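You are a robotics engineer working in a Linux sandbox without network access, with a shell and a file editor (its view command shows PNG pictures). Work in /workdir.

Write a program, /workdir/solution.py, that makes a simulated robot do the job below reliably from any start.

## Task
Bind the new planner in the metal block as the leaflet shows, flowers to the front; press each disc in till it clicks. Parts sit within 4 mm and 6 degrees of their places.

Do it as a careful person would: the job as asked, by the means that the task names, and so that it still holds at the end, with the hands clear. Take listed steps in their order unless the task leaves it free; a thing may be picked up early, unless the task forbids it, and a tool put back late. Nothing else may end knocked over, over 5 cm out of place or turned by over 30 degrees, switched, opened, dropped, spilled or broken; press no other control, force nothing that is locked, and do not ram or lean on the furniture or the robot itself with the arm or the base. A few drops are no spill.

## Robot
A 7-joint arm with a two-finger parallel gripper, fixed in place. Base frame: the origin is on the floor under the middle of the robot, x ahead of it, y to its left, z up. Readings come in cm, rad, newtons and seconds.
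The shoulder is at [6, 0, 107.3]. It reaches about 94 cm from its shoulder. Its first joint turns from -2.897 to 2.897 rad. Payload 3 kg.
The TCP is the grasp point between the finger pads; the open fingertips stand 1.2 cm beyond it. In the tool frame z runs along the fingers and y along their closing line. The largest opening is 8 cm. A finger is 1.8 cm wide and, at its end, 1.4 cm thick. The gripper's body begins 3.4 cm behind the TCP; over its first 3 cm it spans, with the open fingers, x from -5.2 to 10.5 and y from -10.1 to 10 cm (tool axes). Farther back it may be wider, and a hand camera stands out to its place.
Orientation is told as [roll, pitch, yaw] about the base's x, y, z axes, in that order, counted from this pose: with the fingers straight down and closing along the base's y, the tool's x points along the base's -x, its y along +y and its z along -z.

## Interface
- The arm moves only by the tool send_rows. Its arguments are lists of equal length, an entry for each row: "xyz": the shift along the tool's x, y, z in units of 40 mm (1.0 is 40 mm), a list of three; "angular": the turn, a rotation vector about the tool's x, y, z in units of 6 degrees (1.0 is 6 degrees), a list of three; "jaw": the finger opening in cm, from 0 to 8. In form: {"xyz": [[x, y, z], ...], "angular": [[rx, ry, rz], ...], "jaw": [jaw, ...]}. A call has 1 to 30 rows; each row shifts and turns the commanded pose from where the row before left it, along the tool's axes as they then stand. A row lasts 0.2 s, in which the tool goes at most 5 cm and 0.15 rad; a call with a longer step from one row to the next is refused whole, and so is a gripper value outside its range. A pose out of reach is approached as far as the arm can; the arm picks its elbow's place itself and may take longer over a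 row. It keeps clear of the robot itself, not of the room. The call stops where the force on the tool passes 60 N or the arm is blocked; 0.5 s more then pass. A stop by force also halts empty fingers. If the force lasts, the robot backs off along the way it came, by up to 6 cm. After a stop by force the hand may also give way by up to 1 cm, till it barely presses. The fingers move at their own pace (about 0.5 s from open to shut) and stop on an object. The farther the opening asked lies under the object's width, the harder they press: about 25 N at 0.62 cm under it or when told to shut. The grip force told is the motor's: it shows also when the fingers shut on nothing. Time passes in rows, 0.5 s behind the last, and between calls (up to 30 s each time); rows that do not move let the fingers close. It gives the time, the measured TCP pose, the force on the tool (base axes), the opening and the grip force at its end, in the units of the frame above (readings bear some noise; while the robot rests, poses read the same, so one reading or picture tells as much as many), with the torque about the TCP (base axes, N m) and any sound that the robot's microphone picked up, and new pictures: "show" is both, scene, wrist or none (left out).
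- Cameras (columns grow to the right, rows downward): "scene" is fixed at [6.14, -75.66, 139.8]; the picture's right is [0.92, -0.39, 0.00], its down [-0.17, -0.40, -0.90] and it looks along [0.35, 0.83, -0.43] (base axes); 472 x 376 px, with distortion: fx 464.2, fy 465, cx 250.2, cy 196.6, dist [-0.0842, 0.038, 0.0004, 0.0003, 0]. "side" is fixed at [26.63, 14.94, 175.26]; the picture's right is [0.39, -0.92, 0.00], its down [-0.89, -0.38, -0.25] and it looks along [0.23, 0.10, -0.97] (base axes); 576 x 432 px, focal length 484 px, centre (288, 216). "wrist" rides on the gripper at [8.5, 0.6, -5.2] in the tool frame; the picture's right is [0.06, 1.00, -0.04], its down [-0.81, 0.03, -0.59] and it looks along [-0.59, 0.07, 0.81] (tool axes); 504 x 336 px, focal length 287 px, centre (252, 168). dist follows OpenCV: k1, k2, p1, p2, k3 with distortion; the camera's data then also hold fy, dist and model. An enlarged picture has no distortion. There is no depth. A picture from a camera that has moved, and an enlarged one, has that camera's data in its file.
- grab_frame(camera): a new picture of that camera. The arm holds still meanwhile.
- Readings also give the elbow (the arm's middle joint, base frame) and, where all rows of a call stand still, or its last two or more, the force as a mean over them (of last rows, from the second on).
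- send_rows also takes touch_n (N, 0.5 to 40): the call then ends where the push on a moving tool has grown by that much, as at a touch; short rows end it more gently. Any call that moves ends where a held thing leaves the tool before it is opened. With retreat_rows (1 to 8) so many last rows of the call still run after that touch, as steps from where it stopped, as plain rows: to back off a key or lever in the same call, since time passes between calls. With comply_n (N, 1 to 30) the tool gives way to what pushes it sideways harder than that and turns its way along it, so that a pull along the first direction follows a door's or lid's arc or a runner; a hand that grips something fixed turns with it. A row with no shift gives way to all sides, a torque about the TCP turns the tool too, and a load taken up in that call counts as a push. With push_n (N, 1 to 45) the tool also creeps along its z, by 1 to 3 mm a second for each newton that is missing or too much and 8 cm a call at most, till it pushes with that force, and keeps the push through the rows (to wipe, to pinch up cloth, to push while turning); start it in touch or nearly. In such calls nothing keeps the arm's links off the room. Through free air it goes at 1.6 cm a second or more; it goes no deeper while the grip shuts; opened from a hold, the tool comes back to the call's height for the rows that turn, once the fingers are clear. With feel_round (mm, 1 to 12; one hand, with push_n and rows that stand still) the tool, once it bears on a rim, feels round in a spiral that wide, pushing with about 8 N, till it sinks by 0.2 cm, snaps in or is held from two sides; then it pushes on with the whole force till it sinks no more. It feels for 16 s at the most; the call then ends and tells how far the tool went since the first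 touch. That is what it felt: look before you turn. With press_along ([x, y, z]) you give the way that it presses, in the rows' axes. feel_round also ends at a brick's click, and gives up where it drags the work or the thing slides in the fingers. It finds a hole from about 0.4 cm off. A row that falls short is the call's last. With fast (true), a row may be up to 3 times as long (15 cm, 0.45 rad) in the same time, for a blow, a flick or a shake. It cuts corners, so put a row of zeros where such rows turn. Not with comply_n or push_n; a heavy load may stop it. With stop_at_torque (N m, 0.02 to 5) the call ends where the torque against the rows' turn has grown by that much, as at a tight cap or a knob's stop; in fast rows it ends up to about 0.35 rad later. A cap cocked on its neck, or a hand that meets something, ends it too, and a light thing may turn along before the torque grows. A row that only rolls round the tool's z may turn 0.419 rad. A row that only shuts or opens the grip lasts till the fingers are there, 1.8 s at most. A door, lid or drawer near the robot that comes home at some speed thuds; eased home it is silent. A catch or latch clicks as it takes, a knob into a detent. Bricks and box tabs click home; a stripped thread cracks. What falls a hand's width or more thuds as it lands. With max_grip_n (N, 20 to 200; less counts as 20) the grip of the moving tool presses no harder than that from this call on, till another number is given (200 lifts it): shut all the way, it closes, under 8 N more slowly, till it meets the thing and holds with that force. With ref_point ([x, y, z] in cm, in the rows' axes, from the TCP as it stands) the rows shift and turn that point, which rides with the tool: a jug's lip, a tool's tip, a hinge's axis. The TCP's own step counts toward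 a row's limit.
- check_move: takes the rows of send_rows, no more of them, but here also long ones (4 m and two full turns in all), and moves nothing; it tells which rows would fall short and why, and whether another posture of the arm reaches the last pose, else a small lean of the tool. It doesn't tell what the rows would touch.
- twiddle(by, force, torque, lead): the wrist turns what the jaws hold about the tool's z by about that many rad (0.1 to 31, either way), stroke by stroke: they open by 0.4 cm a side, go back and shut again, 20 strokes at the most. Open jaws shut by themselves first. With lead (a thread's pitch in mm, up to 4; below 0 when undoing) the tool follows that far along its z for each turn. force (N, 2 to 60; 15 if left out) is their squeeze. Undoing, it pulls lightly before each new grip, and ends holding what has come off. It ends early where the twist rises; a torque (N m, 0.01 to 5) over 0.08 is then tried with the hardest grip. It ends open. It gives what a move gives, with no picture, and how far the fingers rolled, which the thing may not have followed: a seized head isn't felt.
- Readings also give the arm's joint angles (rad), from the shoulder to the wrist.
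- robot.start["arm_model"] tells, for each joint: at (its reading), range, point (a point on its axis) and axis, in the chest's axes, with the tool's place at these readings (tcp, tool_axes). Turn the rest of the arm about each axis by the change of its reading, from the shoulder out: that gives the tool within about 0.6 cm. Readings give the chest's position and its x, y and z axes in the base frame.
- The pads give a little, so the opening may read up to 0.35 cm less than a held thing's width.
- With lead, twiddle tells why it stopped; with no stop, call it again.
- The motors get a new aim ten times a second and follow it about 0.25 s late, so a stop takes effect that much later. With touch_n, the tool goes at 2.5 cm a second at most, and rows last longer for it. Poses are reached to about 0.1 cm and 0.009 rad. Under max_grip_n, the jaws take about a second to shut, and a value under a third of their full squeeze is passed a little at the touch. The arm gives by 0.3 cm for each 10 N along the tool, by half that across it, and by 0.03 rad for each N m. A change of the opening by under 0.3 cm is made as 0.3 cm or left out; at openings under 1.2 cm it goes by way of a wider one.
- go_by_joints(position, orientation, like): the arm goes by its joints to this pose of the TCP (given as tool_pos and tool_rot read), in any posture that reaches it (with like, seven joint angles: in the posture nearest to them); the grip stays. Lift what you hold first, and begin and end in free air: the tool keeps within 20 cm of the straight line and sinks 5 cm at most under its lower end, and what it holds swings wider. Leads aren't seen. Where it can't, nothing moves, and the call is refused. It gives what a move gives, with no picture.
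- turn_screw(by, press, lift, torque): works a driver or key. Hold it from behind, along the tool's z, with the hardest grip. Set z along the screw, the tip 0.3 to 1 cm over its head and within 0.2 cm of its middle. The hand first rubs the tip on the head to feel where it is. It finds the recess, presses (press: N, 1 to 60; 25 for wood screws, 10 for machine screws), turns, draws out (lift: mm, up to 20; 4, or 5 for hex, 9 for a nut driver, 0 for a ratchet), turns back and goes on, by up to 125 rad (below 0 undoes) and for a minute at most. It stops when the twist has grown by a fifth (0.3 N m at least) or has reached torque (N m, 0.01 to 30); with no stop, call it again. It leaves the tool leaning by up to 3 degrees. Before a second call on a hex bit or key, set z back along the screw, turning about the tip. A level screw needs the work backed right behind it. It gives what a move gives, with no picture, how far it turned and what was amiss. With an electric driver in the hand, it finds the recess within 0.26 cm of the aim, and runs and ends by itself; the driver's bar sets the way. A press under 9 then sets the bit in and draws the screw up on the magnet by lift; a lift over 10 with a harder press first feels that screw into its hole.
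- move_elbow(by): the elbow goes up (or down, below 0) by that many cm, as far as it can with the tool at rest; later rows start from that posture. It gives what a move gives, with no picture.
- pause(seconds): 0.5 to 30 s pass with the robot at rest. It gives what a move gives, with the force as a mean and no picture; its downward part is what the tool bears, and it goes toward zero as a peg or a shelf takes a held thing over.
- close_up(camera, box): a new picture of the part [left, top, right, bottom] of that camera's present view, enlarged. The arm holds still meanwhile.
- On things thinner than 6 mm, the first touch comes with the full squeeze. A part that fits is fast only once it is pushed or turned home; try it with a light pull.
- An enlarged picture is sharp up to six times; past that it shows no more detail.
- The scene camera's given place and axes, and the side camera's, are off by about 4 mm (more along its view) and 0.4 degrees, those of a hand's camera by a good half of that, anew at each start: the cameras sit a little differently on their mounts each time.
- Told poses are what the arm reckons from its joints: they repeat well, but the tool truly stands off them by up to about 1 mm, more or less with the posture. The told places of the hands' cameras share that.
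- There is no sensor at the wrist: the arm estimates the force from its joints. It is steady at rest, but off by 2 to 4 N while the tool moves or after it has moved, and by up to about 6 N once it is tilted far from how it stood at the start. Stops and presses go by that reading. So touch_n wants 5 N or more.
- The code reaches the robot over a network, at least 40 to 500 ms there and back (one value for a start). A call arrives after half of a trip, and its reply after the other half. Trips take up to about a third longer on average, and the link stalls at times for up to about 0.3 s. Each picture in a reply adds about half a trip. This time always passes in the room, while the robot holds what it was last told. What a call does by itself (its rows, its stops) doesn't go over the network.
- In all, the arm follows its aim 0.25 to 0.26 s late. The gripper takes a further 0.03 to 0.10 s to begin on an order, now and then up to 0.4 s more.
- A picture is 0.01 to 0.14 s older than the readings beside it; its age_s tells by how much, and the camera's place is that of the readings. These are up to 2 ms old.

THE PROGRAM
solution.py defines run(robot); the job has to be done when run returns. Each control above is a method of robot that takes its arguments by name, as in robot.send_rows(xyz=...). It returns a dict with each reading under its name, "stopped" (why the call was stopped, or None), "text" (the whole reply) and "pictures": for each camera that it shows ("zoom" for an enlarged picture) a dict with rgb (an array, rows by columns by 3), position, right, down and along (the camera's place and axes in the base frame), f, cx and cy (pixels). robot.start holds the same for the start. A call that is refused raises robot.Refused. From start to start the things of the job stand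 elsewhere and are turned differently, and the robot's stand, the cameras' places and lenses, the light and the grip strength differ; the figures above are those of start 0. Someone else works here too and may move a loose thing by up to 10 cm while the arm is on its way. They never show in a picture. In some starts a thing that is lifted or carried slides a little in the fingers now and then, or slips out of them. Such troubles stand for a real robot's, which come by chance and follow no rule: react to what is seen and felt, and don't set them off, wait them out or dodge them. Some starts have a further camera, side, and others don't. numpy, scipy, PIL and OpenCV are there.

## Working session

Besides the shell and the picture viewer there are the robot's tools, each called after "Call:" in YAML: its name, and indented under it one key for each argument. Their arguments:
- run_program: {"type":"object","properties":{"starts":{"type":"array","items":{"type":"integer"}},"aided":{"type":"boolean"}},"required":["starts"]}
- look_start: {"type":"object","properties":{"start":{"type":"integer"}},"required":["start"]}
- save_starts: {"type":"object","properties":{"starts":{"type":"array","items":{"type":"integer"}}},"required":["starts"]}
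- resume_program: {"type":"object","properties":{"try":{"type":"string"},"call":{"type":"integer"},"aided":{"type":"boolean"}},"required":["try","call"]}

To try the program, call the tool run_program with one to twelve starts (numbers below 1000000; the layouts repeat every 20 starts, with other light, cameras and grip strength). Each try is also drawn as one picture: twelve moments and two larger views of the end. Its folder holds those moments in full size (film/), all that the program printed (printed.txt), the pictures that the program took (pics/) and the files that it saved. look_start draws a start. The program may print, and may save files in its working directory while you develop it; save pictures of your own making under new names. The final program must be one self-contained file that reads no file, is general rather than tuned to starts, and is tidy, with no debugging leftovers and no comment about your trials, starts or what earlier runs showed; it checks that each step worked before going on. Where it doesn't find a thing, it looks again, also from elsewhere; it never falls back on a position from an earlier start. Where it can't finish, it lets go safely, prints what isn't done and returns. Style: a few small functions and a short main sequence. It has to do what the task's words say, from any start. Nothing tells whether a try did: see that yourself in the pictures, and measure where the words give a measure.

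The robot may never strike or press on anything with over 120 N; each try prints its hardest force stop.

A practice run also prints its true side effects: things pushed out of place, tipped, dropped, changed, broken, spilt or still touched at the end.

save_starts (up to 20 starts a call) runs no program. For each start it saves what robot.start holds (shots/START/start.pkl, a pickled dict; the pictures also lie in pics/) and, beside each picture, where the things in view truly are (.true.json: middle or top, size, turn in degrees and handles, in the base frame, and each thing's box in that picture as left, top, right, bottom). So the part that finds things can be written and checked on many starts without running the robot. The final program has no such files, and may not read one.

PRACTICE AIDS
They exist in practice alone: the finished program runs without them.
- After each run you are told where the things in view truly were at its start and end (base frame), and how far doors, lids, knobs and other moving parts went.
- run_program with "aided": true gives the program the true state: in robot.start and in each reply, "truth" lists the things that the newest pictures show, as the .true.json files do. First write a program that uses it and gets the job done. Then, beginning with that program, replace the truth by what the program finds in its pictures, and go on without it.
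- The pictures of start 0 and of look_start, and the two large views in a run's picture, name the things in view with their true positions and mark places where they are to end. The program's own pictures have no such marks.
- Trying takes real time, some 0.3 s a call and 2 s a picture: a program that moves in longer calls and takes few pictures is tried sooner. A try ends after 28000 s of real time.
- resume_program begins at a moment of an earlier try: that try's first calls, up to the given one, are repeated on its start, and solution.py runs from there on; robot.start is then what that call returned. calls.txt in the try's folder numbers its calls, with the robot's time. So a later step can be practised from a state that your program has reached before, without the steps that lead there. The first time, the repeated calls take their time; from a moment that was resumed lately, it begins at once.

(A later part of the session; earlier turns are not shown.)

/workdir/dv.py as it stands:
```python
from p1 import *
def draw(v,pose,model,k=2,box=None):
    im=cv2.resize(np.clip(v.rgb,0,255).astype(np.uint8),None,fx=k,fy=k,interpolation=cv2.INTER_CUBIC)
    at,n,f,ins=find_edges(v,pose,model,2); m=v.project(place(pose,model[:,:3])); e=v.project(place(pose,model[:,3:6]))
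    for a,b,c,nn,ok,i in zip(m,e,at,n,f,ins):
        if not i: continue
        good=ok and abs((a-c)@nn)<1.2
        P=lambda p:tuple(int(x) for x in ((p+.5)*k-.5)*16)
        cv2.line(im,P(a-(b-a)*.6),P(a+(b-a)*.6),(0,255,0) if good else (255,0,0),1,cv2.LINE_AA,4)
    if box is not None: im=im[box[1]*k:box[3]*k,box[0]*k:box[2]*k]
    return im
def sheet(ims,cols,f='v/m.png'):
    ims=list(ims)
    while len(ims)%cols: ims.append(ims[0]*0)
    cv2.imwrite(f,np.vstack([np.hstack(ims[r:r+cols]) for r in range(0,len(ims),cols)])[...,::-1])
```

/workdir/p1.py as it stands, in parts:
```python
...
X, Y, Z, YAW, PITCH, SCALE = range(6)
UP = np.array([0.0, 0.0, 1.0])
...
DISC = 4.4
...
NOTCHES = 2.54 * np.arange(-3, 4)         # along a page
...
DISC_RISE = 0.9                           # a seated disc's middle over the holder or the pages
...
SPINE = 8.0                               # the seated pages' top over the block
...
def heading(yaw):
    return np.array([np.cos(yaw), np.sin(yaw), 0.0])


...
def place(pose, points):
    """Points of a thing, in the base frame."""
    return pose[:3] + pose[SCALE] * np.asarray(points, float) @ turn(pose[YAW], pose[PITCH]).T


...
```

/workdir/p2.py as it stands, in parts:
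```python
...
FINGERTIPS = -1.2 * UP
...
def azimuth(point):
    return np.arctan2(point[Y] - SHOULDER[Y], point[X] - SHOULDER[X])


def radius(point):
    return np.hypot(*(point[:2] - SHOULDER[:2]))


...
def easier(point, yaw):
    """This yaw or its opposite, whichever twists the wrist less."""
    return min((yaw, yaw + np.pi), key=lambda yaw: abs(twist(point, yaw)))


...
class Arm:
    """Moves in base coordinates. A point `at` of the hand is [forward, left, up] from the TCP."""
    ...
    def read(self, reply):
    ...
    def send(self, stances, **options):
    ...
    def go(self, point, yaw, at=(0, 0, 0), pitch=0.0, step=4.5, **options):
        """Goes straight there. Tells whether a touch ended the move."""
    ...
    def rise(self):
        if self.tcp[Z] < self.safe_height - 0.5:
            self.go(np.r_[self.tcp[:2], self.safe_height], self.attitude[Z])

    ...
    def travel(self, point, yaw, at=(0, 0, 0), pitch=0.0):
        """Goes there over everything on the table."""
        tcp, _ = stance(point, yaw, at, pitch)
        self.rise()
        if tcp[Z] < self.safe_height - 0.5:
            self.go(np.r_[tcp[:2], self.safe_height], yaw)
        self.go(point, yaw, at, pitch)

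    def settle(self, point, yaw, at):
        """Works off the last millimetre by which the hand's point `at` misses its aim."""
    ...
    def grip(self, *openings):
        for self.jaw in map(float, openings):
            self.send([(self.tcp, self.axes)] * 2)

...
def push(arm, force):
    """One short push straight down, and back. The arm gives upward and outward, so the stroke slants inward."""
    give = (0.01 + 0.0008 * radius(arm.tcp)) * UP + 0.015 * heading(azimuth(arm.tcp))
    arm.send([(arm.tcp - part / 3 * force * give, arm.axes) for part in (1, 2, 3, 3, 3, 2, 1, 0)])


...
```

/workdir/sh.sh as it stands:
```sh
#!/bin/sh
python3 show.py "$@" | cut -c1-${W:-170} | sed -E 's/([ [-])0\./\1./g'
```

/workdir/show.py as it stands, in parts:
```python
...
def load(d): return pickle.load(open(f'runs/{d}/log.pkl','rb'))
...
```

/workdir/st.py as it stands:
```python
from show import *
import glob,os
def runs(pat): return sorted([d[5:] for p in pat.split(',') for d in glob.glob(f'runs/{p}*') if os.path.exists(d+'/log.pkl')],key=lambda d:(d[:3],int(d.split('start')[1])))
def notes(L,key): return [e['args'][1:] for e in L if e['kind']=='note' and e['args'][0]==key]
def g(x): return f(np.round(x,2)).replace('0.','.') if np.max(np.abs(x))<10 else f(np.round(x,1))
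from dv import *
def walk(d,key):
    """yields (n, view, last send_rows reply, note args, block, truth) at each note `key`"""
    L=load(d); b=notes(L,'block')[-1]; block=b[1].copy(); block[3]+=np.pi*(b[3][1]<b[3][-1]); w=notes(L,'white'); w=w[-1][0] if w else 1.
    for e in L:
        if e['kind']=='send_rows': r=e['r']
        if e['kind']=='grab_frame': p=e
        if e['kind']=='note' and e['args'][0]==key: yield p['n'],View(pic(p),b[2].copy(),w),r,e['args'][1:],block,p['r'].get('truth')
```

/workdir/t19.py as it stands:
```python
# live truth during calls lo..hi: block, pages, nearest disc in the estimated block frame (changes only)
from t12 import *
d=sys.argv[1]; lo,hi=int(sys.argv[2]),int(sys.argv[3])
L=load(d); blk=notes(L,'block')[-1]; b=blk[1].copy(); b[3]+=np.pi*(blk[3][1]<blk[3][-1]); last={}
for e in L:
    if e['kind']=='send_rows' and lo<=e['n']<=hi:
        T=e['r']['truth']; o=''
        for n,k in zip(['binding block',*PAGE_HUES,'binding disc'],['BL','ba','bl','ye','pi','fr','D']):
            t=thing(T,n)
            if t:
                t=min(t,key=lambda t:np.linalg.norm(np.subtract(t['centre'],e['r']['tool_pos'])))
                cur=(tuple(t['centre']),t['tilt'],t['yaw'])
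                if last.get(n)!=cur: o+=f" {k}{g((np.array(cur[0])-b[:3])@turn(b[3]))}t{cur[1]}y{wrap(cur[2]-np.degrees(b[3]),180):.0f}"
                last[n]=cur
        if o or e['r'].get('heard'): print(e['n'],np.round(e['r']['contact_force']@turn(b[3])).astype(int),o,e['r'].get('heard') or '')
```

```bash
cd /workdir && W=190 ./sh.sh 025_start210 419 427 full; python3 t19.py 025_start210 421 426; W=190 ./sh.sh 025_start210 324 329 full; W=190 ./sh.sh 016_start131 311 317 full; python3 - <<'E'
from st import *
for d in runs('009,01,02'):
    L=load(d); H=[(e['n'],e['r']['heard']) for e in L if e.get('r',{}).get('heard')]
    if any('pop' in h or h.count('snap')>1 for n,h in H): print(d,H,[e['r']['grasp_force'] for e in L if e['kind']=='send_rows' and e['r'].get('heard')][:2])
E
```

```text
419   > 670.9 [50.94, 48.47, 94.92] [.002, .0, 1.691] F [.3, 1.7, .4] w .45 []
420   > 671.9 [51.04, 48.59, 93.5] [.003, .0, 1.7] F [-.6, 1.1, -.4] w .45 []
421   > 672.8 [50.97, 48.48, 93.45] [.002, .0, 1.69] F [-.3, .6, -.5] w .45 []
421 settled [.05 -.031 -.] .005
422   > 678.1 [51.03, 48.58, 90.55] [.002, .0, 1.7] F [-.1, 2.1, .0] w .46 ["stopped in row 23: the force on the tool changed by as much as was asked; the commanded pose now lies on the
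422 touch False [.04 .042 -.3]
423   > 680.4 [50.96, 48.47, 90.47] [-.002, .0, 1.7] F [-.3, .1, -3.4] w .46 ['heard: snap']
423 press True 0 28
424   > 681.6 [50.95, 48.49, 90.57] [-.002, .0, 1.7] F [-.1, 1.0, -2.1] w .92 ['heard: pop']
425   > 683.1 [50.99, 48.57, 94.35] [-.003, .0, 1.691] F [-1.6, .3, -2.1] w .92 []
425 DISC red 5.08
426   > 684.3 [51.09, 48.53, 103.48] [.007, .0, 1.693] F [-.3, 1.2, -.9] w .92 []
427   > 687.3 [71.06, 33.84, 105.37] [.054, .185, .367] F [-.4, .6, -1.4] w 7.99 []
421 [0 1 0]  BL[-.08 .05 -2.72]t0y-0 ba[.02 1.65 1.78]t0y-0 bl[-.07 .95 2.18]t0y-0 ye[.02 .03 2.18]t0y-0 pi[. -.87 2.18]t0y-0 fr[.02 -1.58 1.78]t0y-0 D[-0. -0.2 11.8]t4y-0 
422 [0 2 0]  D[. -.07 9.18]t6y-0 
423 [ 0  0 -3]  ba[-.08 1.66 1.78]t0y-0 ye[-.08 .05 3.08]t1y-0 pi[-.09 -.86 2.18]t0y-0 fr[-.08 -1.57 1.78]t0y-0 D[-0.1 -0.1 10.2]t7y-0 snap
424 [ 0  1 -2]  ye[-.08 .05 2.18]t0y-0 fr[-.09 -1.67 1.78]t0y-0 D[-.1 -.05 9.18]t7y-0 pop
324   > 512.9 [53.61, 48.9, 94.98] [-.005, .0, 1.7] F [-1.1, .8, -1.4] w .45 []
325   > 514.0 [53.63, 48.89, 93.42] [-.005, .0, 1.691] F [-.6, 1.2, 1.0] w .45 []
325 settled [-.012 .03 -.033] .004
326   > 519.8 [53.6, 49.01, 90.17] [.003, .0, 1.693] F [-1.0, .6, 4.9] w .46 ['heard: snap']
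327   > 521.4 [53.59, 49.02, 90.17] [.003, .0, 1.693] F [-.7, 1.0, -.3] w .92 []
328   > 523.0 [53.63, 48.8, 94.12] [.003, .0, 1.691] F [1.7, 2.4, -1.5] w .92 []
328 DISC gold 7.62
329   > 524.3 [53.61, 48.73, 103.5] [.001, -.002, 1.7] F [-.3, 1.4, -.4] w .92 []
311   > 388.3 [53.01, 43.02, 103.43] [.002, .002, .838] F [-1.5, .8, -.8] w .38 []
312   > 389.5 [53.1, 43.0, 93.22] [.002, .0, .84] F [.4, -.7, 1.4] w .38 []
312 settled [-.033 -.008 -.088] -.003
313    grab_frame
314   > 395.1 [53.11, 42.99, 90.23] [-.005, .003, .829] F [-1.0, -.9, 1.5] w .38 ['heard: pop', "stopped in row 24: the force on the tool changed by as much as was asked; the commanded 
315   > 395.9 [53.1, 42.97, 90.23] [-.007, .002, .831] F [-.5, -.9, 5.4] w .38 ['heard: snap']
315 press True [.025 -.013 .099] [-.5 -.9 5.4]
316   > 396.7 [53.08, 42.95, 90.23] [-.005, .002, .829] F [-.6, -.6, 1.6] w .38 []
317   > 397.7 [53.08, 42.95, 90.23] [-.005, .002, .829] F [-.6, -.7, 1.0] w .93 []
016_start131 [(256, 'snap'), (283, 'snap'), (314, 'pop'), (315, 'snap'), (346, 'snap'), (373, 'snap'), (400, 'snap'), (428, 'snap')] [40.3, 39.4]
025_start210 [(263, 'snap'), (296, 'snap'), (326, 'snap'), (358, 'snap'), (392, 'snap'), (423, 'snap'), (424, 'pop'), (455, 'snap')] [3.0, 22.6]
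```

```bash
cd /workdir
python3 - <<'E'
from st import *
L=load('025_start210')
for e in L:
    if e['kind']=='send_rows' and (250<=e['n']<=264 or e['n'] in (295,296,325,326)): r=e['r']; print(e['n'],e['kw']['jaw'][-1],r['tool_pos'][2],r['width'],r['grasp_force'],r['contact_force'][2],r.get('heard') or '')
print(max(e.get('n',0) for e in L), notes(L,'block')[-1][1], notes(L,'block')[-1][3])
L=load('016_start131'); print(max(e.get('n',0) for e in L), notes(L,'block')[-1][1], notes(L,'block')[-1][3])
E
cat > e8.py <<'E'

def note(*a): pass
def run(robot):
    arm=Arm.__new__(Arm); arm.robot=robot; arm.jaw=0.; arm.taken_at=None; arm.read(robot.start); arm.safe_height=100
    T=robot.grab_frame(camera='wrist')['truth']
    b=[t for t in T if t['name']=='binding block'][0]; block=np.r_[b['centre'][:2],b['foot_top_z'][1],np.radians(b['yaw']),0,b['size'][0]/22]
    yaw=easier(block,block[YAW]+np.pi/2)
    for n in NOTCHES:
        top=place(block,[n,0,SPINE+DISC_RISE+DISC/2]); H=[]
        arm.travel(top+UP,yaw,FINGERTIPS); arm.settle(top+UP,yaw,FINGERTIPS)
        arm.go(top-.8*UP,yaw,FINGERTIPS,step=.15,touch_n=8); H.append(arm.reply.get('heard')); z=arm.tcp[Z]-1.2-top[Z]
        give = (0.01 + 0.0008 * radius(arm.tcp)) * UP + 0.015 * heading(azimuth(arm.tcp))
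        arm.send([(arm.tcp - part / 3 * 28 * give, arm.axes) for part in (1, 2, 3)]); H.append(arm.reply.get('heard')); F=arm.reply['contact_force']
        arm.send([(arm.tcp + part / 3 * F[Z] * give, arm.axes) for part in (1, 2, 3)]); H.append(arm.reply.get('heard'))
        print(n,round(z,2),H,F,arm.reply['contact_force'])
    arm.rise()
E
cat p1.py p2.py e8.py > solution.py
```

```text
250 1.7 79.23 1.68 0.0 -0.9 
251 1.7 79.15 1.68 0.0 -1.0 
252 1.7 79.22 1.68 0.1 -1.7 
253 0.7 79.19 0.76 0.1 -0.8 
254 0.33 79.2 0.45 3.0 -0.7 
255 0.0 79.2 0.45 3.3 -0.5 
256 0.0 82.19 0.45 2.9 -1.5 
257 0.0 103.59 0.45 3.1 -1.4 
258 0.0 103.42 0.45 3.2 -1.0 
260 0.0 103.46 0.45 3.7 -1.7 
261 0.0 95.14 0.45 3.1 -1.2 
262 0.0 93.34 0.45 3.3 -0.4 
263 0.0 90.34 0.46 3.0 3.9 snap
264 1.0 90.31 0.92 0.2 0.2 
295 0.0 93.49 0.45 2.6 -0.6 
296 0.0 90.26 0.46 22.6 2.3 snap
325 0.0 93.42 0.45 3.0 1.0 
326 0.0 90.17 0.46 22.5 4.9 snap
460 [50.988 48.565 79.724  0.124  0.     1.04 ] {-1: np.float32(0.3640276), 1: np.float32(0.9270467)}
435 [51.166 44.701 79.458  2.408  0.     1.016] {-1: np.float32(0.9883781), 1: np.float32(0.35890856)}
```

Call:
resume_program:
  try: "025_start210"
  call: 459
  aided: true

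```text
start 210: the program ran to its end; ended at 815 s after 58 calls; force stops 0; side effects: none; picture: runs/026_start210/film.png
truly, at the start (base frame, cm): binding block middle [50.9, 48.6, 77.0], turned 7.0 degrees; front cover middle [36.7, 68.9, 81.5], turned -59.0 degrees; pink section middle [44.0, 73.3, 81.1], turned 121.0 degrees; yellow section middle [40.4, 71.1, 81.1], turned -59.0 degrees; blue section middle [29.6, 64.7, 81.1], turned -59.0 degrees; back cover middle [33.2, 66.9, 81.5], turned -59.0 degrees; binding disc middle [69.2, 45.4, 77.2], turned -69.0 degrees; binding disc middle [73.8, 33.3, 77.2], turned -69.0 degrees; binding disc middle [70.3, 42.3, 77.2], turned -69.0 degrees; binding disc middle [75.0, 30.2, 77.2], turned -69.0 degrees; binding disc middle [71.5, 39.3, 77.2], turned -69.0 degrees; binding disc middle [76.1, 27.2, 77.2], turned -70.0 degrees; binding disc middle [72.7, 36.3, 77.2], turned -69.0 degrees
truly, at the end (base frame, cm): binding block middle [50.9, 48.6, 77.0], turned 7.0 degrees; front cover middle [51.1, 46.9, 81.5], turned 7.0 degrees; pink section middle [51.0, 47.7, 81.9], turned 7.0 degrees; yellow section middle [50.9, 48.6, 81.9], turned -173.0 degrees; blue section middle [50.8, 49.5, 81.9], turned -173.0 degrees; back cover middle [50.7, 50.3, 81.5], turned -173.0 degrees; binding disc middle [58.8, 49.6, 88.9], turned 7.0 degrees; binding disc middle [45.7, 47.9, 88.9], turned 7.0 degrees; binding disc middle [53.6, 48.9, 88.9], turned 7.0 degrees; binding disc middle [50.9, 48.6, 88.9], turned 7.0 degrees; binding disc middle [48.3, 48.3, 88.9], turned 7.0 degrees; binding disc middle [56.2, 49.2, 88.9], turned 7.0 degrees; binding disc middle [43.0, 47.6, 88.9], turned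 7.0 degrees; disc rack middle [72.9, 36.2, 75.3], turned -69.0 degrees; leaflet middle [72.4, 72.8, 86.9], turned -56.0 degrees; page rack middle [36.4, 68.7, 76.2], turned -60.0 degrees
-7.62 0.06 [None, None, None] [0.0, 1.7, 28.5] [-0.5, 1.9, 0.7]
-5.08 0.07 [None, None, None] [1.9, 0.4, 27.6] [-0.1, -0.3, -0.2]
-2.54 0.06 [None, None, None] [-0.4, 0.5, 28.9] [-0.5, 0.7, 0.4]
0.0 0.07 [None, None, None] [-0.2, 0.5, 26.9] [-1.1, 0.9, 2.2]
2.54 0.04 ['snap', None, None] [-0.5, 0.2, 29.4] [-0.5, 0.7, 0.5]
5.08 0.07 [None, None, None] [2.4, 0.4, 26.8] [-0.2, -0.1, 1.5]
7.62 0.09 [None, None, None] [1.8, 2.2, 29.2] [-1.4, 2.6, -1.0]
```

```bash
cd /workdir
python3 - <<'E'
from st import *
for d in runs('016,017,024,025'):
    L=[e for e in load(d) if e['kind']=='send_rows']; G=[]
    for a,b,c in zip(L,L[1:],L[2:]):
        if b['kw']['jaw'][-1]==.33 and c['kw']['jaw'][-1]==0: G.append([a['r']['width'],b['r']['width'],b['r']['grasp_force'],c['r']['width'],c['r']['grasp_force'],b['r']['t']-a['r']['t'],c['r']['t']-b['r']['t']])
    G=np.array(G); mx=G[:,4].max()
    if (G[:,4]<.8*mx).any() or d.endswith(('203','206','214','157','202','218')): print(d,'w.7',G[0,0],'F.33',np.round(G[:,2]).astype(int),'F0',np.round(G[:,4]).astype(int),'w',G[-1,1],G[-1,3],'dt',g(G[-1,5:]))
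E
```

```text
016_start130 w.7 0.69 F.33 [ 0 19  0 18  3 60 61 61 61 61 61 61] F0 [61 60 14 61 61 61 61 61 61 61 61 61] w 0.36 0.36 dt [1.1 1.2]
017_start157 w.7 0.8 F.33 [ 0 21 21 21  0 52] F0 [52 52 52 52 52 52] w 0.36 0.36 dt [1.5 1.1]
024_start157 w.7 0.8 F.33 [ 0 21 22 52  1 52 52 52 52 52 52 52] F0 [52 52 52 52 52 52 51 52 52 52 52 52] w 0.36 0.36 dt [1. 1.]
024_start202 w.7 0.78 F.33 [ 0 19 19 19  3 32 19 20 19 20 20 20] F0 [32 32 32 32 31 32 32 32 32 32 32 32] w 0.41 0.41 dt [1.6 1.]
024_start214 w.7 0.72 F.33 [ 2 24 23 24 24 24  1 24 24 24 24 24 24 24] F0 [24 24 24 24 24 24 24 23 24 24 24 24 24 24] w 0.38 0.38 dt [1.9 1.1]
025_start203 w.7 0.78 F.33 [ 0 58 17 17 17  3 18 58 58 58 58 58 18] F0 [58 58 58 58 58 57 58 58 58 58 58 58 58] w 0.41 0.41 dt [2.4 1.5]
025_start206 w.7 0.78 F.33 [ 0 20 21 41  1 41 41 41 41  0 41 41] F0 [41 41 41 40 42 41 42 41 41 41 41 41] w 0.36 0.36 dt [1.4 1.4]
025_start210 w.7 0.64 F.33 [ 0  5  5 22  3  3  4  4  3  2  4  4] F0 [22  5  5 22  3  3  3  3  3 22  4  4] w 0.45 0.45 dt [1.6 5.8]
025_start218 w.7 0.64 F.33 [ 0 20 20 20  2 21 21 39 21 21 21 21] F0 [41 40 40 39 40 40 40 40 40 40 40 41] w 0.42 0.38 dt [1.6 1.2]
```

```bash
cd /workdir && cat > e9.py <<'E'

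def note(*a): pass
def run(robot):
    arm=Arm.__new__(Arm); arm.robot=robot; arm.jaw=0.; arm.taken_at=None; arm.read(robot.start); arm.safe_height=100
    for seq in ((.8,0),(1.,0),(1.3,0),(.7,.33,0),(.7,.2,0),(.7,.1)):
        o=[]
        for k in range(5):
            arm.grip(*seq); o.append((arm.reply['width'],round(arm.reply['grasp_force']),arm.reply['stopped']))
        print(seq,o)
E
cat p1.py p2.py e9.py > solution.py;  python3 t19.py 025_start212 200 214 | cut -c1-200 | head -20; W=120 ./sh.sh 025_start212 30 235 | grep -E "sunk|PAGE|edge|seated|check"
```

```text
200 [-1  1  1]  BL[.03 .2 -2.46]t0y0 ba[-.06 1.64 1.64]t0y0 bl[.07 .98 1.94]t0y0 ye[-.05 .14 1.94]t0y0 pi[-.01 -.58 1.94]t0y0 fr[0.2 28.1 1.6]t0y77 D[4. -20.3 -2.3]t0y61 
203 [0 0 1]  fr[0.2 28.1 1.6]t0y76 
205 [-1  1  0]  fr[0.2 28.2 5.1]t0y76 
206 [ 1  2 -1]  fr[0.1 28.1 18.8]t0y76 
207 [0 2 1]  fr[5.1 -0.6 18.9]t0y0 
209 [ 0  1 -1]  fr[0. -2.8 18.9]t0y0 
210 [1 0 0]  fr[.11 -2.88 8.74]t0y0 
211 [0 2 0]  fr[-.04 -1.36 8.14]t0y0 
212 [-1  2  0]  fr[.1 -1.38 8.04]t0y0 
213 [ 1  0 -2]  fr[.06 -1.16 6.24]t0y0 
214 [1 2 0]  fr[.04 -1.3 6.34]t0y0 
31 PAGE back cover
41 edge .868 .763 [13.511 69.793 87.206 -.877 . .961]
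51 check block 1. [-.134 -.016 .] .
56 sunk 2.132 2.102
62 seated back cover .974 [-.071 .027 -.06 . . .] back cover
62 PAGE blue section
72 edge .658 .446 [22.423 76.794 86.52 -.876 . .961]
81 check block 1. [-.15 -.012 .] -.001
87 sunk .015 1.405
91 sunk .085 1.405
95 sunk .075 1.405
100 sunk -.075 1.405
104 sunk .005 1.405
109 sunk 1.335 1.405
115 seated blue section .842 [.053 -.003 .059 . . .] blue section
115 PAGE yellow section
125 edge .947 .839 [10.609 67.381 86.514 -.89 . .961]
137 check block 1. [-.158 -.051 .] -.001
146 sunk 1.411 1.442
152 seated yellow section .947 [-.079 .007 .041 . . .] yellow section
152 PAGE pink section
162 edge .658 .429 [19.11 74.408 86.515 -.882 . .961]
173 check block 1. [-.091 -.031 .] -.001
183 sunk 1.418 1.439
189 seated pink section .921 [-.073 .013 .015 . . .] pink section
189 PAGE front cover
199 edge .921 .804 [16.36 72.125 87.171 -.882 . .961]
208 check block .927 [.019 .007 .] .001
215 sunk 2.056 2.077
221 seated front cover .474 [.013 .028 .001 . . .] front cover
```

Call:
resume_program:
  try: "025_start210"
  call: 255

```text
start 210: the program ran to its end; ended at 532 s after 70 calls; force stops 0; side effects: bind disc6 is still touched; picture: runs/027_start210/film.png
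truly, at the start (base frame, cm): binding block middle [50.9, 48.6, 77.0], turned 7.0 degrees; front cover middle [36.7, 68.9, 81.5], turned -59.0 degrees; pink section middle [44.0, 73.3, 81.1], turned 121.0 degrees; yellow section middle [40.4, 71.1, 81.1], turned -59.0 degrees; blue section middle [29.6, 64.7, 81.1], turned -59.0 degrees; back cover middle [33.2, 66.9, 81.5], turned -59.0 degrees; binding disc middle [69.2, 45.4, 77.2], turned -69.0 degrees; binding disc middle [73.8, 33.3, 77.2], turned -69.0 degrees; binding disc middle [70.3, 42.3, 77.2], turned -69.0 degrees; binding disc middle [75.0, 30.2, 77.2], turned -69.0 degrees; binding disc middle [71.5, 39.3, 77.2], turned -69.0 degrees; binding disc middle [76.1, 27.2, 77.2], turned -70.0 degrees; binding disc middle [72.7, 36.3, 77.2], turned -69.0 degrees
truly, at the end (base frame, cm): binding block middle [50.9, 48.6, 77.0], turned 7.0 degrees; front cover middle [51.2, 47.1, 81.5], turned 7.0 degrees; pink section middle [51.0, 47.7, 81.9], turned 7.0 degrees; yellow section middle [50.9, 48.6, 81.9], turned -173.0 degrees; blue section middle [50.8, 49.5, 81.9], turned -173.0 degrees; back cover middle [50.8, 50.1, 81.5], turned -173.0 degrees; binding disc middle [69.2, 45.4, 77.2], turned -69.0 degrees; binding disc middle [73.8, 33.3, 77.2], turned -69.0 degrees; binding disc middle [70.4, 42.3, 77.2], turned -69.0 degrees; binding disc middle [75.0, 30.2, 77.2], turned -69.0 degrees; binding disc middle [71.5, 39.3, 77.2], turned -69.0 degrees; binding disc middle [76.1, 27.2, 77.2], turned -70.0 degrees; binding disc middle [72.7, 36.3, 77.2], turned -69.0 degrees; disc rack middle [72.8, 36.3, 75.3], turned -69.0 degrees; leaflet middle [72.4, 72.8, 86.9], turned -56.0 degrees
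(0.8, 0) [(0.41, 22, None), (0.41, 22, None), (0.41, 22, None), (0.41, 22, None), (0.41, 22, None)]
(1.0, 0) [(0.41, 22, None), (0.41, 22, None), (0.41, 22, None), (0.41, 22, None), (0.41, 22, None)]
(1.3, 0) [(0.41, 22, None), (0.41, 22, None), (0.41, 22, None), (0.41, 23, None), (0.41, 22, None)]
(0.7, 0.33, 0) [(0.45, 3, None), (0.41, 22, None), (0.41, 22, None), (0.45, 4, None), (0.41, 22, None)]
(0.7, 0.2, 0) [(0.45, 4, None), (0.43, 7, None), (0.43, 6, None), (0.43, 6, None), (0.43, 7, None)]
(0.7, 0.1) [(0.41, 22, None), (0.41, 22, None), (0.41, 22, None), (0.41, 22, None), (0.41, 22, None)]
```

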